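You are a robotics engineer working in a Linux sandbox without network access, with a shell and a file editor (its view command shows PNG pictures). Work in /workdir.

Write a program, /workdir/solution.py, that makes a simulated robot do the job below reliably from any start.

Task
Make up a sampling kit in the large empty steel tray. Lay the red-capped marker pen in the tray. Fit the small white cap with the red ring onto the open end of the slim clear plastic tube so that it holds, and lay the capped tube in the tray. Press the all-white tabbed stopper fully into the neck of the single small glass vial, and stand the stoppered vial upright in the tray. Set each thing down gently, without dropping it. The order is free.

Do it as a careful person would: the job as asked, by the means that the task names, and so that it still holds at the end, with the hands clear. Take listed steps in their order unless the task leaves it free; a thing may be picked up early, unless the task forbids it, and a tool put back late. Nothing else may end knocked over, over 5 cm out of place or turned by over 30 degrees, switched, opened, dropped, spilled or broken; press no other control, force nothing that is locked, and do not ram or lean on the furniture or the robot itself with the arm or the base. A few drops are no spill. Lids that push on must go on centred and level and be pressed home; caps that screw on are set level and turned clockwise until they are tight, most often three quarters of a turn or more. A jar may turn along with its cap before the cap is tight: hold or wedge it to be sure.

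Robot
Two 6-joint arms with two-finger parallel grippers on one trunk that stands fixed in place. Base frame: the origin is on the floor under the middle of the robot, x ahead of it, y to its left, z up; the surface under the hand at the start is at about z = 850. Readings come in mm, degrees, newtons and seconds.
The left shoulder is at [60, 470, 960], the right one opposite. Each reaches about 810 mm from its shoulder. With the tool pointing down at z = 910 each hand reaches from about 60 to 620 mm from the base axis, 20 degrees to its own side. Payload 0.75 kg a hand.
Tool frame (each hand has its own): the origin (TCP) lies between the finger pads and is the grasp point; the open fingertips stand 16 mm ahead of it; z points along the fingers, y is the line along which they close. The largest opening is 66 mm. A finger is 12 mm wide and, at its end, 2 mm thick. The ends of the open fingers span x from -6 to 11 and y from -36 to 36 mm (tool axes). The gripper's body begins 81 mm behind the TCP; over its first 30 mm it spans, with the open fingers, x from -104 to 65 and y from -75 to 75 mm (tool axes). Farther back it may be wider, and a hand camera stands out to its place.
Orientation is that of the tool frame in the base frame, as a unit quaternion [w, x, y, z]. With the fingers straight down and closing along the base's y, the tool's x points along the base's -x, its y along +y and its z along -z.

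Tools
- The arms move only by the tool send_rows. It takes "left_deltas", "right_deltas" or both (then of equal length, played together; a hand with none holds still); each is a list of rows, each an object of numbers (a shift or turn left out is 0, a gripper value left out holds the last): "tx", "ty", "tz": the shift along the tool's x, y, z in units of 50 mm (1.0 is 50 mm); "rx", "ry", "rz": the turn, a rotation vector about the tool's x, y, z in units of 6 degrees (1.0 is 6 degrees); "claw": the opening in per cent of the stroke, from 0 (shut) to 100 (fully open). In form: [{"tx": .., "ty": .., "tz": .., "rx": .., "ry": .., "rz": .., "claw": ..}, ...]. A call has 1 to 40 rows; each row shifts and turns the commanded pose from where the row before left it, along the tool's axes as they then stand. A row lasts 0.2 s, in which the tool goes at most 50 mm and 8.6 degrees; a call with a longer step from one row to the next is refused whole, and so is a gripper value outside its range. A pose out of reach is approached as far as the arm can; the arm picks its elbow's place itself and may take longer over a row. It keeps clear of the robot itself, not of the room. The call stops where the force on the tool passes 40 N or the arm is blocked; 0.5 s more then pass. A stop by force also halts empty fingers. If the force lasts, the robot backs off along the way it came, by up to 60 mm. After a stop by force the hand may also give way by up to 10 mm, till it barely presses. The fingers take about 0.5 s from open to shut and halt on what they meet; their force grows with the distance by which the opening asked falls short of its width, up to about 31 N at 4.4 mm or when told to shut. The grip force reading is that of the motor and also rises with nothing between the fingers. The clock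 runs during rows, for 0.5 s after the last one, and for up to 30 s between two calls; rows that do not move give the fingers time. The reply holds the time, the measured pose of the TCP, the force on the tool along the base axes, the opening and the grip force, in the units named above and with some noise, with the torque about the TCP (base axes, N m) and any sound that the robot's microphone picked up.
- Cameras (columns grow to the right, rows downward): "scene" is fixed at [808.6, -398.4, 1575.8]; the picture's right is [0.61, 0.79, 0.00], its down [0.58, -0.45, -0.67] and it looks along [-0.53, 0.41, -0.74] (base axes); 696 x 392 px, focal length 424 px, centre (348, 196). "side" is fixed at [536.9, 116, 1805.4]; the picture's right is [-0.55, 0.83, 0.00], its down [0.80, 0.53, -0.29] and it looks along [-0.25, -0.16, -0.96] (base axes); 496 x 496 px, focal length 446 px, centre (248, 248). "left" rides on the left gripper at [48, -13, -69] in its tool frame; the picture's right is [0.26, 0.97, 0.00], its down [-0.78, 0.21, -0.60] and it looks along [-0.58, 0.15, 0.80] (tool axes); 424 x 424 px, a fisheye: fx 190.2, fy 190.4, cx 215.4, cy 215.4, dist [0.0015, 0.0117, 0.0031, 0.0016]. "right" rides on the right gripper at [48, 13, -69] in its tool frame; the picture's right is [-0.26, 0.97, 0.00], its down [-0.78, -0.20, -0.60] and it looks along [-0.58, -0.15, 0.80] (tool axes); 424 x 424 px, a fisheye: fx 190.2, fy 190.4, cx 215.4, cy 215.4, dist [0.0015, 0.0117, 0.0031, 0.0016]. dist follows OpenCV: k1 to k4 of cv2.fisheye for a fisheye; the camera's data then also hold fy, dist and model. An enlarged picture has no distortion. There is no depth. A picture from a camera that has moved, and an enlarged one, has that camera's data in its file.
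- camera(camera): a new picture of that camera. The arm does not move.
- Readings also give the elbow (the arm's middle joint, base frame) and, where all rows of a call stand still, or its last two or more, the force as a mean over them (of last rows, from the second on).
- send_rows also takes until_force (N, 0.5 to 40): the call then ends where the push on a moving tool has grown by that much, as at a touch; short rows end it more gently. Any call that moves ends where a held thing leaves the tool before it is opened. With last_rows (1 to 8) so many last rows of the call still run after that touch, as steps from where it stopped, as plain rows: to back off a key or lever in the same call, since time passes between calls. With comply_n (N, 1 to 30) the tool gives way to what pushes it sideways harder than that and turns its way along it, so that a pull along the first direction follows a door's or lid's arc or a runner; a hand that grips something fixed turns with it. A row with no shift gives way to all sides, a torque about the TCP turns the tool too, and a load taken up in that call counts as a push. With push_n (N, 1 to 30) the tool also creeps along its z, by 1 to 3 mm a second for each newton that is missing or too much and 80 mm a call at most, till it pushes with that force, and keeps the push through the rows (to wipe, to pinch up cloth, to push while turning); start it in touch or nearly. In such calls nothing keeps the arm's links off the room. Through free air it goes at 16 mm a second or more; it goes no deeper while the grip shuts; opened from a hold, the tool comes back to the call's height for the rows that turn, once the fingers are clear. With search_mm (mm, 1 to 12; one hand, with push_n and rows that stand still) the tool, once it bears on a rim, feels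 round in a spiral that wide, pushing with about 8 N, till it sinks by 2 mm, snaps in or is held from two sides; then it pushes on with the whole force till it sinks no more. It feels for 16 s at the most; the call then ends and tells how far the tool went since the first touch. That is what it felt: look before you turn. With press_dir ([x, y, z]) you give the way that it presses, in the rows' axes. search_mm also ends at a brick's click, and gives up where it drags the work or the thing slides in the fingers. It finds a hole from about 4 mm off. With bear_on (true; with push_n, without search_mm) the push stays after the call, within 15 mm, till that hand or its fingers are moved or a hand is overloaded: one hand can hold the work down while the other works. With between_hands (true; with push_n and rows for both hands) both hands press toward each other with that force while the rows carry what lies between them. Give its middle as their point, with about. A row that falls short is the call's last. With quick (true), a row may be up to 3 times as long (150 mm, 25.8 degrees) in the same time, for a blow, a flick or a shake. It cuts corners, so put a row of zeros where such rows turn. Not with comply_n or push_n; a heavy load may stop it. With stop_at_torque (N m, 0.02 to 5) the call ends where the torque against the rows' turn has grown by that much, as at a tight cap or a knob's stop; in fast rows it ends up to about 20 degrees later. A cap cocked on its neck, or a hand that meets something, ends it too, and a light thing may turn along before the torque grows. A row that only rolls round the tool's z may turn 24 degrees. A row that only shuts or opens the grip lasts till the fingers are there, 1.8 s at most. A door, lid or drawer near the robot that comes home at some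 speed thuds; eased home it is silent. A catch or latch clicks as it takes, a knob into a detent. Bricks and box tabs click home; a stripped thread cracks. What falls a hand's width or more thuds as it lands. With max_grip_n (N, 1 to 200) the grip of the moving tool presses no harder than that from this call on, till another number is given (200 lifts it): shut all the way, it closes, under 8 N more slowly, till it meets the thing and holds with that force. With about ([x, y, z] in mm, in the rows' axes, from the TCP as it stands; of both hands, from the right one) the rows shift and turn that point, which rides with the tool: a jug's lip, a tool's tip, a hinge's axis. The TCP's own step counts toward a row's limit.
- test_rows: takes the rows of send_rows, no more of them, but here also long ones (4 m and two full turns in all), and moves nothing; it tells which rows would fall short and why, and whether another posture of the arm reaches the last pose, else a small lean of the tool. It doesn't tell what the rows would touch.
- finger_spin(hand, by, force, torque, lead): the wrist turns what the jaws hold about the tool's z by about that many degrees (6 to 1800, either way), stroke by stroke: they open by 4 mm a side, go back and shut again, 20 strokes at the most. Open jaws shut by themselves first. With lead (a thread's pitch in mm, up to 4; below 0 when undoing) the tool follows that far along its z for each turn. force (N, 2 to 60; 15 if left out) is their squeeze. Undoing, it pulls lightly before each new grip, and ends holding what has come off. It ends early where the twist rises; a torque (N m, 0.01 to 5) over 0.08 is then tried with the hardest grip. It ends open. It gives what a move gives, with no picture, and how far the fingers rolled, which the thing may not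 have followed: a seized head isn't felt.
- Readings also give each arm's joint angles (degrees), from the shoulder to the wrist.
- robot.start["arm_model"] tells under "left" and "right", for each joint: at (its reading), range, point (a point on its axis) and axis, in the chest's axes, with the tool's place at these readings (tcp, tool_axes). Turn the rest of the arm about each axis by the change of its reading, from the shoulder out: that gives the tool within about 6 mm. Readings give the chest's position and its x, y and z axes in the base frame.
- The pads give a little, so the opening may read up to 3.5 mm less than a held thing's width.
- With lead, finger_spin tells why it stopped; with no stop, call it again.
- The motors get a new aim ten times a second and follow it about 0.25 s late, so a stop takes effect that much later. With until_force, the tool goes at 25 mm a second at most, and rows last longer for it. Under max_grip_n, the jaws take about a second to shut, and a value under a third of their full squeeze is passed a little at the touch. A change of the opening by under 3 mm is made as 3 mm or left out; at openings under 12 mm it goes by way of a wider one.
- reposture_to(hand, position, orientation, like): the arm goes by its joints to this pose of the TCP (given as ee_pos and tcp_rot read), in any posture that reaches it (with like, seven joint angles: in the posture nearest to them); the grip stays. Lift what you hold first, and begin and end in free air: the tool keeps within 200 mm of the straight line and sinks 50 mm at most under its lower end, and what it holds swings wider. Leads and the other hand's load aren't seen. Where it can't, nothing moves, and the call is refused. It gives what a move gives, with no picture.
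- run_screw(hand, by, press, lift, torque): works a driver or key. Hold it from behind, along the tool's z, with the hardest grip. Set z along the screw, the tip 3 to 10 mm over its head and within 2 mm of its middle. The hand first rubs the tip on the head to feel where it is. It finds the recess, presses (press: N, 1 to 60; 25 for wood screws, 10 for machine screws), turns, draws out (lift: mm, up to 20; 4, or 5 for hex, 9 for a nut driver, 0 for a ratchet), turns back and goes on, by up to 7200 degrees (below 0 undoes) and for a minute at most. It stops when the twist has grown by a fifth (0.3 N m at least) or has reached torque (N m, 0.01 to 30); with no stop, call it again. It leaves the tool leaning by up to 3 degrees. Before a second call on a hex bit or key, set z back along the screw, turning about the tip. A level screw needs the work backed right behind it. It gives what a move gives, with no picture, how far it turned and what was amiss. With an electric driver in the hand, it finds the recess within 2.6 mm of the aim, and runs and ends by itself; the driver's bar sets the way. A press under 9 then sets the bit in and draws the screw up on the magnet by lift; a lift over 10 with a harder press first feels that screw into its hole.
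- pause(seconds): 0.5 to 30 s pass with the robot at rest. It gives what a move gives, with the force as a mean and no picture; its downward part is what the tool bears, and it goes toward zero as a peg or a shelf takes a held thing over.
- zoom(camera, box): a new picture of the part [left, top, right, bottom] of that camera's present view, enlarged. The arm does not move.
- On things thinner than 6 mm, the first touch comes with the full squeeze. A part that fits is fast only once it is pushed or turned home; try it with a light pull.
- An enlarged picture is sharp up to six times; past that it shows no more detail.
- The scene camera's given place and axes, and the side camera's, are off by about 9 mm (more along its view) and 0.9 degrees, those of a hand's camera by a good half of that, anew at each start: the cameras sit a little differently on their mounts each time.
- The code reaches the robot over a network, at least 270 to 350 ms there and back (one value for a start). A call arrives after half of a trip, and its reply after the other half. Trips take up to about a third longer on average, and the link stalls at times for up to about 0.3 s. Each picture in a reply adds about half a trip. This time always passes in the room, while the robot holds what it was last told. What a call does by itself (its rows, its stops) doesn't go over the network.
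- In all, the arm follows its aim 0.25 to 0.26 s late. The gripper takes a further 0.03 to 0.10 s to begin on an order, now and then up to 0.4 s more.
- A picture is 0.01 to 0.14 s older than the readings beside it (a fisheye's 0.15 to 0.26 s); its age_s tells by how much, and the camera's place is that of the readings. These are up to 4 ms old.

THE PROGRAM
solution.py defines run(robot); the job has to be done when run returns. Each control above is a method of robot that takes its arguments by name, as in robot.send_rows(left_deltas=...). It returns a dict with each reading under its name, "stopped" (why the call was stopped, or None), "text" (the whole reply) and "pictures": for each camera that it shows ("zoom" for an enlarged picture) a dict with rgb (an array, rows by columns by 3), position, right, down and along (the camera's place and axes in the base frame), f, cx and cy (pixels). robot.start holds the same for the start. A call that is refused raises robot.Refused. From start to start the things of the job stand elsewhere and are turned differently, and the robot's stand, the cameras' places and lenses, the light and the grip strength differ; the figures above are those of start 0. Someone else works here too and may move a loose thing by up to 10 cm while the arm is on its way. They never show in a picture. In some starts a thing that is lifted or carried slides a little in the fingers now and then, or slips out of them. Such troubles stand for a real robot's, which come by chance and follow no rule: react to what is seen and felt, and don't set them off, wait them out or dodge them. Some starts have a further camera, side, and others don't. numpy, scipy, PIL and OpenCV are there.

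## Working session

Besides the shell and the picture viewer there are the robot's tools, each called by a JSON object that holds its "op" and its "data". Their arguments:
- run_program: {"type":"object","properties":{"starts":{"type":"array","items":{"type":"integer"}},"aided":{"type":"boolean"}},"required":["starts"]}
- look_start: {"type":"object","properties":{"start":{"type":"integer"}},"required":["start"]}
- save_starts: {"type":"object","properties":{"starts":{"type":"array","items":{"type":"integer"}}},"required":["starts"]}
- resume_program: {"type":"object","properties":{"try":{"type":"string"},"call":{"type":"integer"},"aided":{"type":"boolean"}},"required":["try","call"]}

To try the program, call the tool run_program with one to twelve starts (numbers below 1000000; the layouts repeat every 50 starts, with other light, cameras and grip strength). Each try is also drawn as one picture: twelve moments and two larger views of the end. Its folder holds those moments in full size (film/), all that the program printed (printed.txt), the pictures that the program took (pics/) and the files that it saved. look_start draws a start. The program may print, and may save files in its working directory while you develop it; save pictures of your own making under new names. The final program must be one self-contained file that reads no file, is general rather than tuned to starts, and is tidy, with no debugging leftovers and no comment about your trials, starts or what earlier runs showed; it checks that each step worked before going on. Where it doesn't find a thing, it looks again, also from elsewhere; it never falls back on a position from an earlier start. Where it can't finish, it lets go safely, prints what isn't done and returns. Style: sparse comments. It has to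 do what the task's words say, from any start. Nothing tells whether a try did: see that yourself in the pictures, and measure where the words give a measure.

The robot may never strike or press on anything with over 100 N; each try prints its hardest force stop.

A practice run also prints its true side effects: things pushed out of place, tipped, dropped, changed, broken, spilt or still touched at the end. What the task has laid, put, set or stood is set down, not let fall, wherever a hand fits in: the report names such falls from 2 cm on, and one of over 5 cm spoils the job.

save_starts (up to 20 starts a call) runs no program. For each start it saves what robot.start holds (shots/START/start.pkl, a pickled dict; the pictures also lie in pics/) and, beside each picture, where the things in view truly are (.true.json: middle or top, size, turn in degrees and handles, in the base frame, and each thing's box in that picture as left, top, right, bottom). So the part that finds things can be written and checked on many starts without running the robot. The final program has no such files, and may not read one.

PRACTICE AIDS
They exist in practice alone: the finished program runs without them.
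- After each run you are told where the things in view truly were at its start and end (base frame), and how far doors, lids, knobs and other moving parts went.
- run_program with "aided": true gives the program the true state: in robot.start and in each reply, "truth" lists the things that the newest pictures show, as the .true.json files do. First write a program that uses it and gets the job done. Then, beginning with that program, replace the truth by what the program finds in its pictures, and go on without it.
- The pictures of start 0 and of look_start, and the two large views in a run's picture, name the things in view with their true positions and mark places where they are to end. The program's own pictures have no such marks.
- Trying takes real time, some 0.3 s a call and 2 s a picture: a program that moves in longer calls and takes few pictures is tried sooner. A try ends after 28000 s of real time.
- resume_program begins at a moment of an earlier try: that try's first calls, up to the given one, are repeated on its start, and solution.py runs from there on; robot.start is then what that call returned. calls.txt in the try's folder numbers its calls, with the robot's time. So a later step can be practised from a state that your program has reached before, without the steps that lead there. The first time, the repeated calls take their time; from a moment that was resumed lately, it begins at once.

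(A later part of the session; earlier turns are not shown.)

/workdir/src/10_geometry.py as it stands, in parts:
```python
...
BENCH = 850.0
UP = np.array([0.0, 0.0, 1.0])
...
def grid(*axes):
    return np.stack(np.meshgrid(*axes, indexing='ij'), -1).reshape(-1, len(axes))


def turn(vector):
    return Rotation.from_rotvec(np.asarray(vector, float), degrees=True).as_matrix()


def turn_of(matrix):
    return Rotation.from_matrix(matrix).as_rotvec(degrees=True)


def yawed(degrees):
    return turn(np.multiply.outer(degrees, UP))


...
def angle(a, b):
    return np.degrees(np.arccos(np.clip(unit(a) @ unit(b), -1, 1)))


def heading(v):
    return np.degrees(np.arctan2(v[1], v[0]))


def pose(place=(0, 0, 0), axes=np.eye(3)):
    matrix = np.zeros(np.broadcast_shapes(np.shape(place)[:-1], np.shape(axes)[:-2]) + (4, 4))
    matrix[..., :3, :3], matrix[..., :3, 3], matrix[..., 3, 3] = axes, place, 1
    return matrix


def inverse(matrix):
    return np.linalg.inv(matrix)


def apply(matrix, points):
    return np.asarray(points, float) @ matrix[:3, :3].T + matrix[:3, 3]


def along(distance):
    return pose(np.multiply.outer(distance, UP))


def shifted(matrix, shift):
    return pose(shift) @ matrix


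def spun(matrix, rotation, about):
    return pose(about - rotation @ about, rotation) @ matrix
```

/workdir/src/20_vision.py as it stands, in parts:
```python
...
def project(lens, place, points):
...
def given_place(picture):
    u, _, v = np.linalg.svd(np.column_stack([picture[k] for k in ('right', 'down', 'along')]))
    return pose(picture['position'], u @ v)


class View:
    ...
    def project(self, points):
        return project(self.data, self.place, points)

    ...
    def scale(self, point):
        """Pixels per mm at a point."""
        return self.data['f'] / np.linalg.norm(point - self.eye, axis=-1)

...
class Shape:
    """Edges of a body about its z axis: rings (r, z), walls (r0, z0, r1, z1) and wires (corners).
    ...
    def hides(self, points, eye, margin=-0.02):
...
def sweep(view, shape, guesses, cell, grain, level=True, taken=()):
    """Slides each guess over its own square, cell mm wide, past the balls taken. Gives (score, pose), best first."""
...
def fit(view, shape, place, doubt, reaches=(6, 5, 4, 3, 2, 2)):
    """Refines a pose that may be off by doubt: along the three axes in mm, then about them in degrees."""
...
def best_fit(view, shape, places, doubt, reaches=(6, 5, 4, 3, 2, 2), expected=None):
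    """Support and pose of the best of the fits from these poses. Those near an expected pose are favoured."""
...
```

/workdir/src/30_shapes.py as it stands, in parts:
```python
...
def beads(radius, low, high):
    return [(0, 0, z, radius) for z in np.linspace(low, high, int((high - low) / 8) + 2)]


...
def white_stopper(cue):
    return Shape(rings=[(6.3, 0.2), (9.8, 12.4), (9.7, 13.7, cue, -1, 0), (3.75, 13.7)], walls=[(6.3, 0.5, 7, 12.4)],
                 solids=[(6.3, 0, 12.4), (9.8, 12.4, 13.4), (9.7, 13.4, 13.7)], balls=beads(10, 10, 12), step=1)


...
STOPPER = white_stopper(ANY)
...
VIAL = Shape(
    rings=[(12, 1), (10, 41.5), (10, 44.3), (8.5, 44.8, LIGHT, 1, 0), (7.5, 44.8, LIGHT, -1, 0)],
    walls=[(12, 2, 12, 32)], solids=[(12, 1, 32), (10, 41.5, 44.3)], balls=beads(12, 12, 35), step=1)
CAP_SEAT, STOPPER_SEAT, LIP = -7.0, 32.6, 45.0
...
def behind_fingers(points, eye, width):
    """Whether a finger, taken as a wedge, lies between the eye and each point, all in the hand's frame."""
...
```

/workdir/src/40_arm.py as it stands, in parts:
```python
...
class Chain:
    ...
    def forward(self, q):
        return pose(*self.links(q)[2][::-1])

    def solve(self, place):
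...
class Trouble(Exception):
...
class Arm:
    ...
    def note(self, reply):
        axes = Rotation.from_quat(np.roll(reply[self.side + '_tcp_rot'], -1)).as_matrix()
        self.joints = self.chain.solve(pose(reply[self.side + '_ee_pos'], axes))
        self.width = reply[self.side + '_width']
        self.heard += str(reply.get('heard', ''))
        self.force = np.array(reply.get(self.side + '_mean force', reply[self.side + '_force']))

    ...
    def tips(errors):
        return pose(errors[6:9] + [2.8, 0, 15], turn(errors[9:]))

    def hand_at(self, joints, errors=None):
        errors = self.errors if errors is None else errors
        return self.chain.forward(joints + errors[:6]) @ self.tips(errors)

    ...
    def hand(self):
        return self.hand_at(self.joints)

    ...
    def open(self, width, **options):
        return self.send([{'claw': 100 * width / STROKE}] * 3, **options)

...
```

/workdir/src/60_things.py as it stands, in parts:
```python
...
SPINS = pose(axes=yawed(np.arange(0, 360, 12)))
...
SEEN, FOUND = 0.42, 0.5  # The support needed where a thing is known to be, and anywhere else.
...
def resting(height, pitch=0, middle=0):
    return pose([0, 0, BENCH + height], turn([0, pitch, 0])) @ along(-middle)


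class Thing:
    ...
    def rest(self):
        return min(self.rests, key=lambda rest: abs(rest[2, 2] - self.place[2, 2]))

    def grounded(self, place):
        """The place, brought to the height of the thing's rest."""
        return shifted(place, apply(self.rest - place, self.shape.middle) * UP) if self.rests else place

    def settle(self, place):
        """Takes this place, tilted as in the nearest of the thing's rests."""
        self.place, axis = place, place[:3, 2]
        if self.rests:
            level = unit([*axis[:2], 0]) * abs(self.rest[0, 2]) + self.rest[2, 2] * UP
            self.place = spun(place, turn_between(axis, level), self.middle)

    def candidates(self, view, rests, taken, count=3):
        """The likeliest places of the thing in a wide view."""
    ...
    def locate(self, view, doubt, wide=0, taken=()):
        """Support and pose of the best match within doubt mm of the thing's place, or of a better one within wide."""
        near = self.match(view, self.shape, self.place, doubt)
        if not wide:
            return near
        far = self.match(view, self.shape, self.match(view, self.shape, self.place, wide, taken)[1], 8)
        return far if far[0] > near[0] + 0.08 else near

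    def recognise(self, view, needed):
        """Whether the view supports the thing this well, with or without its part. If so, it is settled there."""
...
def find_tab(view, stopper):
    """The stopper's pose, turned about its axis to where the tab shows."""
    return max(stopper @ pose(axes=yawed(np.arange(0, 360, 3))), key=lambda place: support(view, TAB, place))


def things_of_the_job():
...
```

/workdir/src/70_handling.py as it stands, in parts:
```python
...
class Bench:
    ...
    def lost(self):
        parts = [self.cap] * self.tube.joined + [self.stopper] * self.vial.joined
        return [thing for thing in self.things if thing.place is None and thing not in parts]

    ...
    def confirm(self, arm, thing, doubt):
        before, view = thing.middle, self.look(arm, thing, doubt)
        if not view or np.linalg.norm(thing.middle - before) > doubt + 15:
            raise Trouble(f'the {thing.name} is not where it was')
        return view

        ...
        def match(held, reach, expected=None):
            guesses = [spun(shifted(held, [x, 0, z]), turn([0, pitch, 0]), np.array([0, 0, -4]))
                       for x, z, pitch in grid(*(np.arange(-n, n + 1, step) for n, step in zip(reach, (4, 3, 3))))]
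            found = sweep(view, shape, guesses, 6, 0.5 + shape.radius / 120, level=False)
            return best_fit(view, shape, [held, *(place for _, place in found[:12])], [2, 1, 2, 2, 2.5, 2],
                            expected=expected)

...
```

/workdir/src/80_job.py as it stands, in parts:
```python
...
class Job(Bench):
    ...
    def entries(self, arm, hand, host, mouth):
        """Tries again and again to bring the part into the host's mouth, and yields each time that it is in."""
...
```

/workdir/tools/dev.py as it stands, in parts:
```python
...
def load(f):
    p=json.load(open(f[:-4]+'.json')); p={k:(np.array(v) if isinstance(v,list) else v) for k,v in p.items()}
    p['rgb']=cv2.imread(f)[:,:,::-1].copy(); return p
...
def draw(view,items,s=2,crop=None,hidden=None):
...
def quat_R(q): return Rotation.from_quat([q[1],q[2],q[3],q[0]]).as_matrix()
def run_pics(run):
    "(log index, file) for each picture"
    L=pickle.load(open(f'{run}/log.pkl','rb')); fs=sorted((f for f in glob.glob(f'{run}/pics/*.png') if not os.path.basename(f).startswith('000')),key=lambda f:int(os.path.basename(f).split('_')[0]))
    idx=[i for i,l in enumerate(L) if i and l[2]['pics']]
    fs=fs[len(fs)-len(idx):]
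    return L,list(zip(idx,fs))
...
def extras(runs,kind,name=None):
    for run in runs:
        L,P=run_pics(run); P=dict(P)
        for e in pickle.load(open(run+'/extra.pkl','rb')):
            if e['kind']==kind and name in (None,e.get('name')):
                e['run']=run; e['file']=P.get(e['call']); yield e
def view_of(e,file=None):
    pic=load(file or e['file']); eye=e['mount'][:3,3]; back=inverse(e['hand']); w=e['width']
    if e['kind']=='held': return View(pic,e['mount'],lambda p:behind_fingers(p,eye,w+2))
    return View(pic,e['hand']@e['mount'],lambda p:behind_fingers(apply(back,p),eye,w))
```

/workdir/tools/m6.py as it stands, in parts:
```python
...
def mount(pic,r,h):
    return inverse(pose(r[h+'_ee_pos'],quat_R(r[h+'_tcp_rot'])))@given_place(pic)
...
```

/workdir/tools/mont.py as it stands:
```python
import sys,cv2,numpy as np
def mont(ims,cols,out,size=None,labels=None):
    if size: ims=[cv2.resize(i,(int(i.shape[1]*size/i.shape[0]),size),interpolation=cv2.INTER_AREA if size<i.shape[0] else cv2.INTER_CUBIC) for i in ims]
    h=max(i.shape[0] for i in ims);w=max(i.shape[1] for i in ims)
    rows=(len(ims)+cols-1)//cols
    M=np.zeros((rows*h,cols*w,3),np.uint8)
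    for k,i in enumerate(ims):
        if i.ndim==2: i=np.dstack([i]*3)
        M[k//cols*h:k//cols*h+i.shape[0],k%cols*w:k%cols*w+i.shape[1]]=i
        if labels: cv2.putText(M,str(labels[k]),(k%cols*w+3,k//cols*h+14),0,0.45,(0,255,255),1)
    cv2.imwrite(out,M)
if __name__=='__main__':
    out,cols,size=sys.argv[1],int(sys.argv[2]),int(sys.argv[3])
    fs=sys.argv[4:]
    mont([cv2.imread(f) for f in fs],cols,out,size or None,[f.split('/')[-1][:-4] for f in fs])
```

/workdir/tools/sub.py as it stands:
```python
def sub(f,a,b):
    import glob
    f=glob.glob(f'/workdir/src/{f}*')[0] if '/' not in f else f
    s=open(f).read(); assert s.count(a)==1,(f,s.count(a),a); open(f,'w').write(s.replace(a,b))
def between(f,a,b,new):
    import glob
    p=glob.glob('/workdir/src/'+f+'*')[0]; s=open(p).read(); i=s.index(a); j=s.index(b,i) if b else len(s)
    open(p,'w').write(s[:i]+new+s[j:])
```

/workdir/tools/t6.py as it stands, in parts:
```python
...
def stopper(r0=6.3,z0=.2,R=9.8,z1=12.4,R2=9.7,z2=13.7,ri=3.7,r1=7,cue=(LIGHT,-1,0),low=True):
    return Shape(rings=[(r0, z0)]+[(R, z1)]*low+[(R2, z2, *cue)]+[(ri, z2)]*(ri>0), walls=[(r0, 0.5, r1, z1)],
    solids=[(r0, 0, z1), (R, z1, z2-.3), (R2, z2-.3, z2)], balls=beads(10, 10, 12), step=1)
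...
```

```bash
cd /workdir/tools; cat > t22.py <<'E'
from dev import *
class R: pass
run='../runs/'+sys.argv[1]; a,b=map(int,sys.argv[2:4])
X=pickle.load(open(run+'/extra.pkl','rb')); L=pickle.load(open(run+'/log.pkl','rb')); st=pickle.load(open(run+'/state_1.pkl','rb'))
r=R(); r.start=st['start']; arm=Arm(r,'right',[]); arm.errors=st['arms'][1]['errors']
held=[e for e in X if e['kind']=='look' and e['call']<=b and e['name']=='mouth'][-1]['held']
for i in range(a,b):
    n,k,d,_=L[i]; T={t['name']:t for t in d.get('truth') or [] if 'centre' in t}
    if 'right_ee_pos' in d: arm.note(d); src='read'
    else: src=''
    j=arm.joints.copy()
    if d['pics'] and n=='zoom': p=d['pics']['zoom']; j2=arm.chain.solve(given_place(p)@inverse(arm.nominal)); src+=' pic %s'%(j2-j).round(2); j=j2
    est=apply(arm.hand_at(j)@held,[0,0,14]); t=T.get('red-ringed cap')
    print(i,n[:4],d.get('t'),j.round(2),est.round(1),t and t['centre'],t and ((t['centre']-est)@yawed(j[0])).round(1),src,np.array(d.get('right_force',[])))
E
python3 t22.py 033_start20 234 272 | cut -c1-200
```

```text
234 send 652.7 [ 57.97  26.24  68.35  -3.35  85.9  -60.95] [296.7 -99.2 991.7] [294.0, -107.0, 994.0] [-8.  -1.8  2.3] read [ 1.1  4.3 -0.3]
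235 send 654.7 [ 58.07  26.21  68.85  -3.35  85.44 -60.82] [295.9 -99.1 989.3] [293.0, -107.0, 992.0] [-8.2 -1.7  2.7] read [ 3.6  5.8 -0.6]
236 zoom None [ 57.9   26.13  68.94  -3.47  85.53 -61.06] [ 296.9 -100.7  989.5] [293.0, -107.0, 992.0] [-7.4 -0.   2.5]  pic [-0.16 -0.08  0.09 -0.13  0.09 -0.24] []
237 zoom None [ 57.89  26.11  68.93  -3.47  85.55 -61.07] [ 296.9 -100.8  989.7] [293.0, -107.0, 992.0] [-7.3  0.   2.3]  pic [-0.17 -0.1   0.08 -0.12  0.12 -0.24] []
238 send 660.5 [ 58.71  26.58  71.07  -3.58  82.42 -60.4 ] [293.5 -95.4 975. ] [291.0, -103.0, 978.0] [-7.8 -1.8  3. ] read [2.1 5.6 0.5]
239 send 662.4 [ 58.37  26.52  71.22  -3.58  82.2  -60.73] [295.8 -96.6 974.7] [293.0, -104.0, 977.0] [-7.7 -1.5  2.3] read [3.6 6.2 1.1]
240 zoom None [ 58.17  26.51  71.25  -3.71  82.37 -60.9 ] [297.1 -98.4 974.6] [293.0, -104.0, 977.0] [-6.9  0.5  2.4]  pic [-0.21 -0.01  0.03 -0.13  0.18 -0.17] []
241 zoom None [ 58.16  26.49  71.25  -3.71  82.38 -60.9 ] [297.1 -98.5 974.7] [293.0, -104.0, 977.0] [-6.8  0.6  2.3]  pic [-0.22 -0.03  0.04 -0.12  0.19 -0.17] []
242 send 667.6 [ 58.27  26.55  71.23  -3.58  82.04 -60.41] [296.7 -96.6 974.5] [294.0, -104.0, 977.0] [-7.7 -1.6  2.5] read [-0.6 -0.4 -0.2]
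243 send 669.5 [ 58.27  26.53  71.27  -3.7   82.02 -60.24] [297.  -96.9 974.3] [294.0, -104.0, 977.0] [-7.6 -1.1  2.7] read [4.3 7.3 4.9]
244 send 671.4 [ 58.21  26.57  71.23  -3.47  82.36 -60.65] [296.1 -97.6 974.2] [293.0, -105.0, 977.0] [-7.9 -1.2  2.8] read [-3.2 -2.9  1.1]
245 send 673.2 [ 58.21  26.59  71.21  -3.47  82.35 -60.76] [296.2 -97.5 974.1] [293.0, -105.0, 977.0] [-8.  -1.2  2.9] read [-3.8 -4.7 -0.6]
246 send 675.1 [ 58.22  26.59  71.25  -3.59  82.32 -60.62] [296.4 -97.8 974. ] [294.0, -105.0, 977.0] [-7.4 -1.7  3. ] read [-2.5 -6.   0. ]
247 send 677.0 [ 58.2   26.73  71.31  -3.59  82.24 -60.22] [296.6 -97.8 972.6] [294.0, -105.0, 975.0] [-7.5 -1.6  2.4] read [-2.9 -6.4  1.6]
248 send 678.8 [ 58.26  27.08  71.16  -3.48  82.38 -60.44] [296.  -97.2 970.7] [293.0, -104.0, 973.0] [-7.4 -1.   2.3] read [-3.  -4.6  0.6]
249 send 680.6 [ 58.27  27.26  71.21  -3.6   82.26 -60.55] [296.4 -97.1 969. ] [294.0, -105.0, 972.0] [-8.  -2.1  3. ] read [-6.2 -9.8 -2.2]
250 send 682.5 [ 58.23  27.46  71.18  -3.61  82.33 -60.18] [296.7 -97.4 967.6] [294.0, -105.0, 970.0] [-7.9 -1.7  2.4] read [-1.4 -2.4  4.6]
251 send 684.4 [ 58.29  27.51  71.21  -3.61  82.13 -60.61] [296.6 -96.6 967.1] [294.0, -104.0, 970.0] [-7.7 -1.7  2.9] read [-1.3 -2.8  3.3]
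252 send 686.2 [ 58.28  27.68  71.21  -3.61  82.19 -60.37] [296.6 -96.8 965.8] [294.0, -104.0, 968.0] [-7.5 -1.6  2.2] read [1.2 1.7 6. ]
253 send 688.0 [ 58.27  27.77  71.18  -3.62  82.36 -60.54] [296.4 -97.3 965.3] [294.0, -105.0, 968.0] [-7.8 -2.   2.7] read [-5.5 -8.1  0.7]
254 send 690.0 [ 58.24  27.82  71.14  -3.62  82.34 -60.57] [296.8 -97.2 965.1] [294.0, -105.0, 968.0] [-8.1 -1.8  2.9] read [-3.3 -3.3  6.8]
255 send 691.8 [ 58.24  27.86  71.11  -3.62  82.34 -60.41] [296.9 -97.1 965. ] [294.0, -104.0, 968.0] [-7.4 -1.2  3. ] read [-4.8 -5.9  4.9]
256 send 693.7 [ 58.23  27.84  71.15  -3.62  82.31 -60.58] [296.9 -97.2 964.9] [294.0, -104.0, 968.0] [-7.3 -1.2  3.1] read [ 1.7  5.3 14.9]
257 send 695.5 [ 58.18  27.78  71.23  -3.5   82.18 -60.48] [296.9 -97.  964.9] [294.0, -104.0, 967.0] [-7.4 -1.2  2.1] read [-2.3 -3.5 10.3]
258 send 696.8 [ 58.2   27.79  71.23  -3.5   82.17 -60.46] [296.8 -96.9 964.8] [294.0, -104.0, 968.0] [-7.5 -1.4  3.2] read [4.2 8.9 6.1]
259 send 699.3 [ 58.2   27.69  69.97  -3.26  83.65 -60.42] [296.  -96.4 972.1] [294.0, -104.0, 975.0] [-7.5 -2.3  2.9] read [ 3.1  4.7 -1.2]
260 send 701.8 [ 58.23  26.71  67.92  -3.8   85.64 -60.39] [298.1 -96.5 990.4] [295.0, -104.0, 993.0] [-8.  -1.3  2.6] read [ 7.3 11.5  4.6]
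261 zoom None [ 58.02  26.61  68.06  -3.85  85.67 -60.69] [299.2 -98.1 990.4] [295.0, -104.0, 993.0] [-7.2  0.5  2.6]  pic [-0.2  -0.1   0.14 -0.05  0.03 -0.3 ] []
262 zoom None [ 58.01  26.58  68.09  -3.85  85.67 -60.7 ] [299.2 -98.3 990.5] [295.0, -104.0, 993.0] [-7.1  0.6  2.5]  pic [-0.22 -0.13  0.17 -0.05  0.03 -0.31] []
263 send 707.6 [ 58.52  26.57  71.29  -3.71  82.3  -60.41] [294.8 -96.9 973.9] [292.0, -104.0, 977.0] [-7.5 -1.3  3.1] read [ 2.6  3.6 -1.1]
264 zoom None [ 58.33  26.54  71.33  -3.79  82.48 -60.64] [295.8 -98.6 973.9] [292.0, -104.0, 977.0] [-6.7  0.4  3.1]  pic [-0.19 -0.03  0.04 -0.09  0.17 -0.23] []
265 zoom None [ 58.33  26.51  71.31  -3.79  82.49 -60.65] [295.9 -98.5 974.3] [292.0, -104.0, 977.0] [-6.7  0.4  2.7]  pic [-0.19 -0.06  0.02 -0.08  0.18 -0.24] []
266 send 712.8 [ 58.54  26.58  71.18  -3.7   82.41 -60.29] [294.7 -96.7 974.4] [292.0, -104.0, 977.0] [-7.6 -1.5  2.6] read [ 1.7  1.6 -0.7]
267 send 714.6 [ 58.53  26.46  71.28  -3.7   82.32 -60.25] [294.7 -96.9 974.8] [292.0, -104.0, 977.0] [-7.5 -1.4  2.2] read [-2.2 -2.4 -2.4]
268 send 716.5 [ 58.41  26.52  71.08  -3.59  82.57 -60.39] [295.1 -97.2 975.4] [292.0, -104.0, 978.0] [-7.4 -0.9  2.6] read [ -7.1 -11.   -5.7]
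269 send 718.3 [ 58.25  26.66  70.87  -3.47  82.52 -60.57] [296.4 -96.6 975.5] [294.0, -104.0, 978.0] [-7.6 -1.8  2.5] read [-0.1  0.6  0.2]
270 send 720.2 [ 58.28  26.48  71.42  -3.7   82.14 -60.54] [296.4 -97.9 973.9] [294.0, -105.0, 977.0] [-7.3 -1.7  3.1] read [4.2 7.4 4.4]
271 send 722.1 [ 58.23  26.55  71.36  -3.59  82.36 -60.55] [296.  -98.3 973.7] [293.0, -106.0, 976.0] [-8.1 -1.5  2.3] read [1.5 4.4 5.3]
```

```bash
cd /workdir/tools; cat > t23.py <<'E'
from dev import *
class R: pass
for run in sys.argv[1:]:
    run='../runs/'+run
    L=pickle.load(open(run+'/log.pkl','rb')); st=pickle.load(open(run+'/state_1.pkl','rb'))
    for side in ('left','right'):
        def tcp(d): return pose(d[side+'_ee_pos'],quat_R(d[side+'_tcp_rot']))
        last=L[0][2]; N=inverse(tcp(last))@given_place(last['pics'][side]); D=[];Q=[]
        r=R(); r.start=st['start']; arm=Arm(r,side,[])
        for n,k,d,_ in L[1:]:
            if side+'_ee_pos' in d: last=d
            if d['pics'] and k.get('camera')==side:
                p=list(d['pics'].values())[0]; M=inverse(tcp(last))@given_place(p)
                D.append(np.r_[(M-N)[:3,3],turn_of(M[:3,:3]@N[:3,:3].T)]); arm.note(last); Q.append(arm.joints)
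        D=np.array(D); print(run[8:],side,N[:3,3],len(D),np.median(D,0),D.std(0))
        if len(sys.argv)==2 and side=='right': print(np.hstack([D,Q]).round(1)[::2])
E
python3 t23.py 033_start20 | cut -c1-200; python3 t23.py 033_start15 030_start6 031_start11 033_start10 033_start17; python3 - <<'E'
import pickle
L=pickle.load(open('/workdir/runs/033_start20/log.pkl','rb'))
print(L[0][2]['pics']['right']); print(L[241][2]['pics']); print({k:v for k,v in L[241][2].items() if k not in('truth','pics')})
E
```

```text
033_start20 left [ 48.13 -12.56 -69.17] 26 [-0.39 -0.06  0.09 -0.    0.1   0.02] [0.29 0.29 0.23 0.09 0.07 0.05]
033_start20 right [ 46.69  12.47 -69.6 ] 79 [ 1.16 -0.41 -0.09 -0.1   0.09 -0.05] [0.6  0.39 0.34 0.05 0.07 0.06]
[[   0.    -0.     0.    -0.     0.     0.    38.2    8.2   80.5   -0.1   91.8   38. ]
 [   0.6    0.8    0.     0.1    0.    -0.1   12.4   19.5  107.5   79.2   34.6   25.8]
 [   1.7    1.2    0.5   -0.1    0.2   -0.1   73.8   16.2  105.1  -67.7   40.7 -106.5]
 [   0.4   -0.3    0.2   -0.1   -0.    -0.    47.3   21.2   77.5  -22.3   55.9   49.2]
 [   0.3   -0.6   -0.2   -0.1    0.1   -0.1   43.5   32.    76.6  -20.3   35.3   25. ]
 [   1.2   -0.5   -0.2   -0.1    0.1   -0.    63.1   32.5   72.4   -4.8   64.8    3. ]
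 [   0.9   -0.5    0.1   -0.1    0.     0.    31.2   29.8   78.    -1.6   59.    -5.9]
 [   0.7   -0.5   -0.5   -0.     0.     0.    42.3   14.2   99.5   -3.9   67.8   -5.8]
 [   0.4   -0.1    0.4   -0.1    0.    -0.    24.9   41.9   64.   -23.1   49.9   39.5]
 [   0.5   -0.6    0.3   -0.2    0.    -0.1   67.8   40.    76.5  -32.8   46.2   61.7]
 [   0.8   -0.8    0.2   -0.1    0.1   -0.1   33.8   53.6   49.6   17.7   55.1  -44.7]
 [   1.2   -0.7    0.    -0.1    0.    -0.2   32.7   50.1   55.1   18.3   54.3  -45.7]
 [   1.    -0.7   -0.3   -0.1    0.1   -0.1   61.    41.8   64.6   -3.8   75.1    0.6]
 [   1.7   -0.2   -0.2   -0.     0.2   -0.1   58.1   26.2   68.8   -3.3   85.4  -60.8]
 [   1.9   -0.4   -0.    -0.1    0.2    0.    58.4   26.5   71.2   -3.6   82.2  -60.7]
 [   1.8   -0.3    0.    -0.     0.1   -0.1   58.2   26.7   67.9   -3.8   85.6  -60.4]
 [   1.7   -0.3   -0.1   -0.1    0.2   -0.1   58.5   26.6   71.3   -3.7   82.3  -60.4]
 [   1.7   -0.2   -0.5   -0.1    0.1   -0.    58.2   26.3   69.    -3.6   85.   -60.5]
 [   2.    -0.6   -0.1   -0.     0.1    0.    58.4   26.8   71.2   -3.4   82.2  -60.6]
 [   2.    -0.4   -0.2   -0.2    0.3   -0.1   58.3   26.4   68.8   -3.6   85.1  -60.3]
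 [   1.9   -0.4   -0.    -0.     0.1   -0.1   58.3   26.6   70.9   -3.4   82.4  -60.7]
 [   1.8   -0.3    0.1   -0.1    0.1   -0.1   58.2   26.2   68.5   -3.6   85.4  -60.6]
 [   2.    -0.3    0.2   -0.1    0.2   -0.1   58.2   26.5   71.4   -2.9   82.   -60.7]
 [   1.6   -0.1   -0.4   -0.     0.2    0.    57.9   26.3   69.1   -2.9   84.9  -61.1]
 [   1.7   -0.2   -0.2   -0.1    0.2   -0.    58.    26.3   71.5   -2.8   81.8  -61.2]
 [   1.9   -0.5   -0.1   -0.1    0.1    0.    58.    25.8   69.3   -2.9   84.7  -61.3]
 [   1.6   -0.3   -0.1   -0.1    0.2   -0.1   58.    27.    70.8   -2.8   82.3  -61. ]
 [   0.3   -0.1    0.6   -0.1   -0.    -0.1   73.7   46.6   59.7  -33.5   76.8   98.9]
 [  -0.    -0.2    0.5   -0.1   -0.    -0.    71.4   48.2   63.   -34.3   71.9   99.2]
 [   0.7   -0.7   -0.3   -0.1    0.1   -0.1   29.4   59.1   39.2   17.5   64.4  -49.8]
 [   1.2   -0.7   -0.2   -0.1    0.1   -0.1   30.5    6.5  113.5    6.8   53.6  -50.6]
 [   1.1   -1.    -0.2   -0.1    0.1   -0.    31.9   11.1  114.6    7.8   47.7  -50.7]
 [   0.8   -0.6   -0.4   -0.1    0.    -0.1   27.2   35.2   68.1   -2.    67.8    2.7]
 [   0.2   -0.4   -0.5   -0.     0.    -0.    26.9   35.1   71.4   -1.2   63.6    2.1]
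 [   1.2   -0.9   -0.3   -0.1    0.1   -0.1   27.7   43.    55.5   -3.9   83.   -32.4]
 [   0.7   -0.6    0.1   -0.1    0.     0.1   15.9   27.9   97.6   47.4   36.4  -82.1]
 [   0.4   -0.7    0.2   -0.1    0.1   -0.1   42.8   60.5   37.2    4.3   44.8  -12.2]
 [   1.1   -0.9    0.3   -0.1    0.1   -0.2   42.5   54.4   49.8    5.4   39.4  -13.5]
 [   1.2   -0.9    0.1   -0.1    0.1   -0.    46.5   44.8   56.3  -21.2   58.5  -18.9]
 [   0.8   -1.3   -0.4   -0.1   -0.    -0.1   30.4   41.6   62.8   11.5   49.5  -52.1]]
033_start15 left [ 47.44 -12.82 -68.55] 26 [-0.05  0.38  0.01  0.02 -0.04 -0.05] [0.21 0.34 0.2  0.06 0.06 0.06]
033_start15 right [ 48.43  12.74 -69.72] 60 [-0.54  0.59 -0.12 -0.01  0.02 -0.05] [0.38 0.4  0.28 0.06 0.07 0.06]
030_start6 left [ 48.09 -12.38 -68.89] 35 [-0.22 -0.37 -0.17  0.03 -0.12  0.01] [0.36 0.26 0.23 0.06 0.06 0.05]
030_start6 right [ 46.93  12.73 -69.83] 50 [ 0.31 -0.45  0.23  0.06  0.    0.02] [0.5  0.48 0.28 0.08 0.07 0.04]
031_start11 left [ 47.61 -12.3  -68.82] 40 [ 0.09 -0.37 -0.18 -0.03 -0.03 -0.05] [0.32 0.31 0.21 0.11 0.08 0.05]
031_start11 right [ 48.12  11.74 -69.61] 85 [ 0.36  0.93 -0.35 -0.05 -0.02  0.02] [0.39 0.34 0.3  0.07 0.06 0.05]
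033_start10 left [ 47.89 -13.2  -69.15] 27 [-0.02  0.43  0.14 -0.02 -0.04 -0.03] [0.31 0.3  0.44 0.1  0.08 0.05]
033_start10 right [ 47.93  13.38 -69.8 ] 42 [-0.63 -0.27  0.11 -0.17  0.02 -0.07] [0.4  0.43 0.3  0.06 0.09 0.05]
033_start17 left [ 47.49 -13.17 -68.88] 23 [ 0.2   0.42 -0.09 -0.02  0.07  0.01] [0.26 0.34 0.16 0.05 0.05 0.04]
033_start17 right [ 48.69  13.08 -69.79] 68 [-0.79  0.28  0.05  0.05 -0.04 -0.01] [0.39 0.31 0.31 0.05 0.05 0.05]
{'position': array([ 282.4, -246.2, 1139.5]), 'right': array([ 0.2536,  0.9672, -0.009 ]), 'down': array([ 0.7789, -0.1986,  0.5949]), 'along': array([ 0.5735, -0.1579, -0.8038]), 'f': 190.2, 'cx': 215.4, 'cy': 215.4, 'fy': 190.4, 'dist': array([0.0015, 0.0117, 0.0031, 0.0016]), 'model': 'fisheye', 'age_s': 0.206}
{'zoom': {'position': array([ 307.9, -152.8, 1065.6]), 'right': array([-0.9659, -0.2554, -0.0444]), 'down': array([-0.2359,  0.7951,  0.5586]), 'along': array([-0.1074,  0.55  , -0.8282]), 'f': 1060.6, 'cx': 189.7, 'cy': 442.8, 'age_s': 0.216}}
{'stopped': None, 'text': '5.58 times; it has an f, cx and cy of its own', '5.58 times; it has an f, cx and cy of its own': ''}
```

```bash
cd /workdir/tools; cat > t24.py <<'E'
from dev import *
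for run in sys.argv[1:]:
    run='../runs/'+run
    L=pickle.load(open(run+'/log.pkl','rb'))
    for side in ('left','right'):
        def tcp(d): return pose(d[side+'_ee_pos'],quat_R(d[side+'_tcp_rot']))
        last=L[0][2]; A=[];B=[];age=[];C=[]; k0=0
        for n,k,d,_ in L[1:]:
            if side+'_ee_pos' in d: last=d; k0=0
            if d['pics'] and k.get('camera')==side:
                p=list(d['pics'].values())[0]; T=tcp(last); G=given_place(p); k0+=1
                A.append(np.hstack([G[:3,:3],np.eye(3)])); B.append(G[:3,3]-T[:3,3]); age.append(k0); C.append(turn_of(G[:3,:3].T@T[:3,:3]))
        x=np.linalg.lstsq(np.vstack(A),np.hstack(B),rcond=None)[0]; r=np.array(B)-np.array(A)@x; age=np.array(age)
        print(run[8:],side,'b',x[3:],'res',r.std(0),'max',abs(r).max(0),'second-first',r[age>1].mean(0)-r[age==1].mean(0),np.std(C,0))
E
python3 t24.py 033_start20 033_start15 030_start6 031_start11 033_start10 033_start17 033_start16
```

```text
033_start20 left b [-0.07  0.19 -0.23] res [0.16 0.19 0.24] max [0.29 0.4  0.63] second-first [ 0.07 -0.09  0.37] [0.1  0.08 0.05]
033_start20 right b [ 0.77 -0.38  0.63] res [0.19 0.19 0.26] max [0.51 0.68 0.99] second-first [-0.    0.06  0.2 ] [0.07 0.08 0.06]
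033_start15 left b [ 0.07 -0.32 -0.35] res [0.2  0.18 0.2 ] max [0.5  0.59 0.5 ] second-first [-0.16 -0.24 -0.03] [0.07 0.07 0.06]
033_start15 right b [-0.64  0.36  0.26] res [0.22 0.21 0.27] max [0.63 0.52 1.14] second-first [0.11 0.09 0.24] [0.08 0.07 0.06]
030_start6 left b [-0.3   0.1  -0.46] res [0.14 0.23 0.18] max [0.45 0.8  0.41] second-first [ 0.07 -0.1   0.11] [0.07 0.07 0.04]
030_start6 right b [0.77 0.08 0.48] res [0.17 0.23 0.2 ] max [0.4  0.58 0.58] second-first [0.02 0.08 0.21] [0.06 0.1  0.05]
031_start11 left b [ 0.3  -0.06 -0.52] res [0.2  0.25 0.2 ] max [0.68 1.11 0.42] second-first [0.02 0.07 0.11] [0.1  0.11 0.07]
031_start11 right b [-0.61 -0.63  0.59] res [0.2  0.21 0.26] max [0.59 0.57 0.99] second-first [0.06 0.09 0.25] [0.07 0.07 0.06]
033_start10 left b [-0.11 -0.39 -0.4 ] res [0.16 0.19 0.48] max [0.46 0.4  1.85] second-first [ 0.07 -0.06  0.39] [0.09 0.09 0.06]
033_start10 right b [-0.19  0.71  0.14] res [0.23 0.2  0.24] max [0.6  0.45 0.75] second-first [0.18 0.08 0.31] [0.09 0.09 0.06]
033_start17 left b [ 0.18 -0.35 -0.44] res [0.16 0.19 0.15] max [0.29 0.46 0.34] second-first [ 0.18 -0.2   0.28] [0.04 0.06 0.04]
033_start17 right b [-0.61  0.39  0.32] res [0.21 0.19 0.23] max [0.5  0.56 0.69] second-first [0.06 0.04 0.14] [0.06 0.06 0.05]
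033_start16 left b [ 0.06 -0.26 -0.36] res [0.17 0.18 0.21] max [0.78 0.6  0.85] second-first [ 0.02 -0.06  0.14] [0.05 0.05 0.04]
033_start16 right b [-0.4   0.55  0.35] res [0.17 0.19 0.21] max [0.62 0.84 0.94] second-first [0.03 0.03 0.08] [0.06 0.07 0.05]
```

```bash
cd /workdir; cp -r src /tmp/src_bak5; python3 - <<'E'
import sys; sys.path.insert(0,'tools')
from sub import sub, between
sub('40',"""        self.nominal = inverse(self.chain.forward(self.joints)) @ given_place(self.lens)
        self.mount = inverse(self.tips(self.errors)) @ self.nominal
""","""        self.mount = inverse(self.hand) @ given_place(self.lens)
""")
sub('40',"""        self.joints = self.chain.solve(given_place(picture) @ inverse(self.nominal))
""","")
E
grep -n nominal src/* tools/*.py | head; cd tools; cat > t25.py <<'E'
from dev import *
runs=[r for r in sorted(glob.glob('../runs/03[013]_start*')) if os.path.exists(r+'/state_4.pkl')]
E=[e for e in extras(runs,'look','vial') if e['args'][0] in (4,10) and e['held'] is not None]
pickle.dump(E,open('/tmp/vial_looks.pkl','wb'))
ims=[]
for e in E[:8]:
    v=view_of(e); 
    c=v.project(apply(e['place'],[0,0,40])); s=v.scale(apply(e['place'],[0,0,44]))
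    k=4; im=draw(v,[(VIAL,e['place'])],s=k); w=int(16*s*k)
    ims.append(cv2.resize(cv2.getRectSubPix(im,(2*w,2*w),tuple(c*k)),(490,490),interpolation=cv2.INTER_AREA))
cv2.imwrite('../v/a.png',np.vstack([np.hstack(ims[i:i+4]) for i in range(0,len(ims),4)]))
E
python3 t25.py
```

```text
tools/c1.py:14:                pic=load(f); q=a.chain.solve(given_place(pic)@inverse(a.nominal)); hand=a.hand_at(q)
tools/t22.py:12:    if d['pics'] and n=='zoom': p=d['pics']['zoom']; j2=arm.chain.solve(given_place(p)@inverse(arm.nominal)); src+=' pic %s'%(j2-j).round(2); j=j2
```

View /workdir/v/a.png

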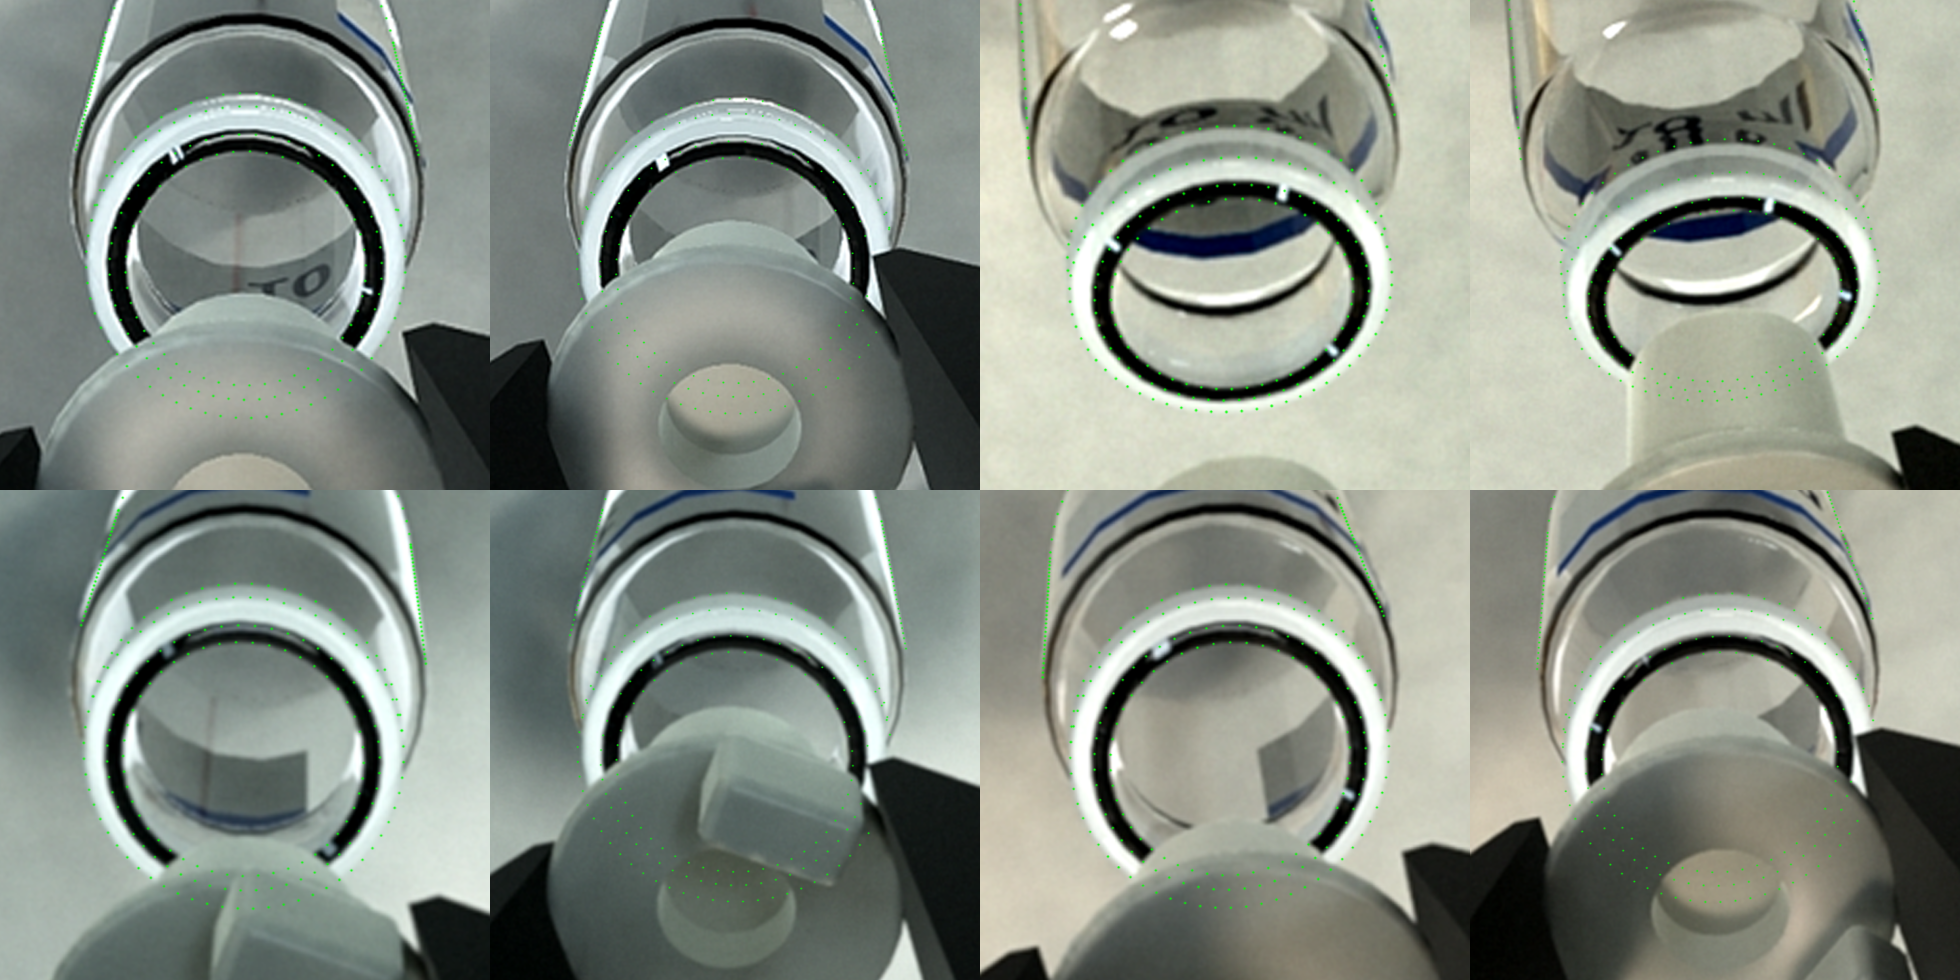

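```bash
cd /workdir; python3 - <<'E'
import sys; sys.path.insert(0,'tools')
from sub import sub, between
between('60',"    def match(self","    def locate(self",'''    def match(self, view, shape, place, doubt, taken=()):
        """A doubt under 6 mm, as from close by with much hidden, leaves the height as it is."""
        cell, heights = 24 if doubt > 12 else 12, [-3, 0, 3] if 6 <= doubt <= 12 else [0]
        expected, slack = (place, 0.1) if doubt < 6 else (self.grounded(place), 2)
        steps = cell * np.arange(-round(doubt / cell), round(doubt / cell) + 1)
        yaws = [0] if self.upright and shape.radius < 40 else np.linspace(-1, 1, 9) * min(doubt / 2, 12)
        guesses = np.array([spun(expected, yawed(yaw), apply(expected, shape.middle)) for yaw in yaws])
        guesses = shifted(guesses, grid(steps, steps, heights)[:, None]).reshape(-1, 4, 4)
        found = sweep(view, shape, guesses, cell, cell / 24 + shape.radius / 120, taken=taken)
        return best_fit(view, shape, [place, *(guess for _, guess in found[:10])],
                        [doubt, doubt, slack, 0.5, 0.5, 4 + min(doubt / 4, 8)], expected=expected)

''')
E
cd tools; cat > t26.py <<'E'
from dev import *
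runs=[r for r in sorted(glob.glob('../runs/03[013]_start*')) if os.path.exists(r+'/state_4.pkl')]
class R: pass
res=[]
def shape(k): return Shape(rings=[(6.3*k, 0.2), (9.8*k, 12.4), (9.7*k, 13.7), (3.75, 13.7)], walls=[(6.3, 0.5, 7, 12.4)],solids=[(6.3*k, 0, 12.4), (9.8*k, 12.4, 13.4), (9.7*k, 13.4, 13.7)], balls=beads(10, 10, 12), step=1)
for run in runs:
    L,P=run_pics(run); P=dict(P); X=pickle.load(open(run+'/extra.pkl','rb')); st=pickle.load(open(run+'/state_1.pkl','rb')); r=R(); r.start=st['start']
    for i,e in enumerate(X):
        if e['kind']=='look' and e['args'][0]==4 and e['name']=='vial':
            arm=Arm(r,e['side'],[]); arm.errors=st['arms'][e['side']=='right']['errors']; arm.mount=e['mount']
            f=[x for x in X[:i] if x['kind']=='look'][-1]; h=X[i-1]
            vial=things_of_the_job()[3]; vial.place=f['prior']; out=[]
            for x,doubt in ((f,10),(e,4)):
                arm.note([l[2] for l in L[:x['call']] if e['side']+'_ee_pos' in l[2]][-1]); back=inverse(arm.hand); eye=arm.mount[:3,3]; H=inverse(x['held'])
                v=View(load(P[x['call']]),arm.hand@arm.mount,lambda p:behind_fingers(apply(back,p),eye,arm.width)|STOPPER.hides(apply(H@back,p),apply(H,eye),0.5))
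                s,p=vial.locate(v,doubt); vial.settle(p); out.append(s)
            eo=apply(vial.place,[0,0,22.4])-e['truth']['centre']; Y=yawed(heading(arm.hand[:3,0])); row=[]
            h['file']=P[h['call']]; hv=view_of(h)
            for k in (1,0.993):
                S=shape(k); held=fit(hv,S,fit(hv,S,e['held'],[2,1,2,2,2.5,2]),[2,1,2,2,2.5,2])
                row+=[*(apply(arm.hand@held,[0,0,9.75])-h['truth']['centre']-eo)@Y]
            res.append(row); print(run[8:],np.round(out,2),np.round(row,1))
print(np.mean(res,0),np.std(res,0))
E
python3 t26.py
```

```text
030_start5 [0.83 0.76] [ 0.1 -0.1 -0.1  0.3 -0.2  0.3]
030_start6 [0.8  0.67] [-0.8  0.4 -0.2 -0.6  0.4 -0. ]
030_start7 [0.8  0.75] [-0.8  0.6 -0.9 -0.6  0.5 -0.4]
030_start8 [0.79 0.73] [-0.2  0.  -0.5  0.1 -0.   0. ]
031_start11 [0.77 0.72] [-0.6 -0.8  0.  -0.3 -0.8  0.5]
031_start12 [0.79 0.77] [-0.4  0.  -0.3 -0.2  0.   0.2]
031_start13 [0.75 0.75] [-0.3  0.2  0.1 -0.3  0.2  0.3]
031_start14 [0.84 0.77] [ 0.3 -0.  -0.7  0.4 -0.1 -0.5]
031_start9 [0.76 0.71] [-0.8  0.3 -1.2 -0.5  0.2 -0.8]
033_start10 [0.83 0.8 ] [-0.3 -0.1 -0.7 -0.1 -0.2 -0.1]
033_start15 [0.79 0.78] [-1.   0.3  0.5 -0.8  0.3  0.9]
033_start15 [0.83 0.74] [ 0.3 -0.5 -0.4  0.6 -0.5  0.1]
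033_start15 [0.83 0.78] [-0.2 -0.  -1.1  0.1 -0.1 -0.7]
033_start16 [0.73 0.68] [-0.4  0.4 -0.3 -0.1  0.3  0.2]
033_start17 [0.79 0.75] [-0.5  1.  -1.7 -0.3  0.9 -1.2]
033_start18 [0.8  0.77] [-0.4 -0.1 -0.4 -0.2 -0.1 -0. ]
033_start19 [0.79 0.79] [-0.1 -0.3 -1.4  0.1 -0.3 -1. ]
033_start20 [0.78 0.68] [-1.1 -0.1 -1.5 -0.8 -0.1 -1.2]
[-0.4   0.07 -0.6  -0.17  0.02 -0.19] [0.4  0.38 0.59 0.39 0.38 0.58]
```

```bash
cd /workdir; python3 - <<'E'
import sys; sys.path.insert(0,'tools')
from sub import sub, between
between('30',"def white_stopper","class Dish",'''def white_stopper(cue):
    return Shape(rings=[(6.25, 0.2), (9.72, 12.4), (9.62, 13.7, cue, -1, 0), (3.75, 13.7)], walls=[(6.3, 0.5, 7, 12.4)],
                 solids=[(6.25, 0, 12.4), (9.72, 12.4, 13.4), (9.62, 13.4, 13.7)], balls=beads(10, 10, 12), step=1)


''')
sub('80','''    def entries(self, arm, hand, host, mouth):
        """Tries again and again to bring the part into the host's mouth, and yields each time that it is in."""''','''    def entries(self, arm, hand, host, mouth, depth):
        """Tries again and again to bring the part this deep into the host's mouth, and yields each time that it is in."""''')
sub('80',"(mouth - 6.5) * UP","(mouth - depth) * UP")
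sub('80',"self.entries(fitter, hand, mouth, 0)","self.entries(fitter, hand, mouth, 0, 6.5)")
sub('80',"self.entries(arm, hand, self.vial, LIP)","self.entries(arm, hand, self.vial, LIP, 9.5)")
sub('80','''                seat = find_tab(self.confirm(arm, vial, 8), vial.place @ along(STOPPER_SEAT))
''','''                view = self.confirm(arm, vial, 8)
                if not (vial.recognise(view, SEEN) and vial.joined):
                    raise Trouble('the stopper is not in the neck')
                seat = find_tab(view, vial.place @ along(STOPPER_SEAT))
''')
sub('60','''def things_of_the_job():''','''def find_askew(view, vial):
    """The stopper's pose, if it is caught askew in the vial's neck."""
    score, place = best_fit(view, STOPPER, vial @ SPINS @ ASKEW, [1, 1, 1, 5, 5, 5], (12, 8, 6, 4, 3, 2))
    return place if score > FOUND else None


def things_of_the_job():''')
sub('60',"SEEN, FOUND =","ASKEW = pose([-2.2, 0, LIP - 1.1], turn([0, 43, 0]))\nSEEN, FOUND =")
sub('60',"[resting(0), resting(8, 73, 6)]","[resting(0), resting(8, 73, 6), resting(0) @ ASKEW]")
sub('70','''            thing.place = find_tab(view, thing.place)
''','''            thing.place = find_tab(view, thing.place)
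        elif thing is self.vial and self.stopper in self.lost():
            self.stopper.place = find_askew(view, thing.place)
''')
sub('70','''            for places in zip(*(thing.candidates(view, [rest], taken) for rest in thing.rests)):''','''            for places in zip(*(thing.candidates(view, [rest], taken) for rest in thing.rests if rest[2, 3] < BENCH + 40)):''')
E
cd tools; cat > t27.py <<'E'
from dev import *
runs=[r for r in sorted(glob.glob('../runs/03[013]_start*')) if os.path.exists(r+'/state_4.pkl')]
ims=[];sc=[]
for e in extras(runs,'look','vial'):
    if e['args'][0] not in ('rec',8) or (e['call']>450 and e['args'][0]=='rec' and len(sc)>90): continue
    if e['args'][0]==8 and not e['run'].endswith('16'): continue
    v=view_of(e); t=time.time()
    vial=things_of_the_job()[3]; vial.place=e['place']; vial.joined=True
    if not vial.recognise(v,0.42): continue
    if vial.joined: 
        if e['run'].endswith('16'): print('joined',e['call'])
        continue
    s,p=best_fit(v,STOPPER,vial.place@SPINS@ASKEW,[1,1,1,5,5,5],(12,8,6,4,3,2)); sc.append(s)
    if e['run'].endswith('16') or s>0.4:
        print(e['run'][8:],e['call'],'%.2f'%s,'tilt %.0f'%angle(p[:3,2],UP),apply(p,[0,0,9.75])-vial.place[:3,3],'%.1fs'%(time.time()-t))
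        if len(ims)<6 and e['call']>300: ims.append(cv2.resize(draw(v,[(STOPPER,p)],s=2,crop=0.8),(400,400)))
print(np.sort(sc))
cv2.imwrite('../v/a.png',np.vstack([np.hstack(ims[i:i+3]) for i in range(0,6,3)]))
E
python3 t27.py
```

```text
030_start5 74 0.50 tilt 39 [-5.5  -1.45 51.24] 1.0s
030_start6 76 0.56 tilt 35 [-5.94  0.02 52.17] 1.0s
030_start7 74 0.46 tilt 39 [-5.13 -1.83 51.46] 1.0s
030_start8 74 0.58 tilt 43 [-4.19 -2.47 51.47] 0.9s
031_start11 72 0.60 tilt 44 [-3.92 -2.71 50.67] 0.9s
031_start11 106 0.56 tilt 35 [-5.59 -2.51 52.21] 1.0s
031_start11 359 0.62 tilt 35 [-5.6  -1.86 52.31] 1.0s
031_start12 74 0.57 tilt 34 [-5.48 -2.66 52.34] 0.9s
031_start12 145 0.52 tilt 35 [-5.55 -2.58 52.03] 0.9s
031_start13 76 0.62 tilt 43 [-3.74 -2.86 51.  ] 0.9s
031_start14 82 0.52 tilt 38 [-5.13 -3.03 51.63] 0.9s
033_start10 69 0.41 tilt 44 [-3.55 -3.64 50.77] 1.0s
033_start15 75 0.43 tilt 65 [-2.14 -2.54 50.04] 0.9s
033_start16 80 0.32 tilt 42 [-3.95  1.43 50.83] 0.9s
033_start16 365 0.59 tilt 42 [ 2.94  1.33 50.89] 0.9s
033_start16 367 0.63 tilt 44 [ 3.03  2.21 51.3 ] 0.9s
033_start16 398 0.65 tilt 48 [ 3.3   1.66 50.48] 0.9s
033_start16 401 0.64 tilt 48 [ 2.92  2.9  51.68] 0.9s
033_start16 442 0.64 tilt 44 [ 3.24  0.11 50.9 ] 0.9s
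033_start16 812 0.69 tilt 44 [ 3.29  0.14 51.14] 0.9s
033_start16 1172 0.67 tilt 44 [ 3.34  0.15 50.92] 0.9s
033_start16 1220 0.68 tilt 44 [ 3.42  0.15 50.92] 0.9s
033_start16 1589 0.68 tilt 44 [ 3.35  0.13 50.99] 0.9s
033_start16 1930 0.67 tilt 44 [ 3.45  0.21 50.84] 1.0s
033_start16 2138 0.71 tilt 44 [ 3.51  0.38 50.71] 1.0s
033_start17 71 0.57 tilt 39 [-3.41  0.88 50.3 ] 1.0s
033_start19 81 0.62 tilt 43 [-3.21 -3.62 51.  ] 0.9s
033_start19 198 0.49 tilt 38 [-5.12 -2.45 51.58] 1.0s
[0.32 0.34 0.35 0.37 0.41 0.43 0.46 0.49 0.5  0.52 0.52 0.56 0.56 0.57 0.57 0.58 0.59 0.6  0.62 0.62 0.62 0.63 0.64 0.64 0.65 0.67 0.67 0.68 0.68 0.69 0.71]
```

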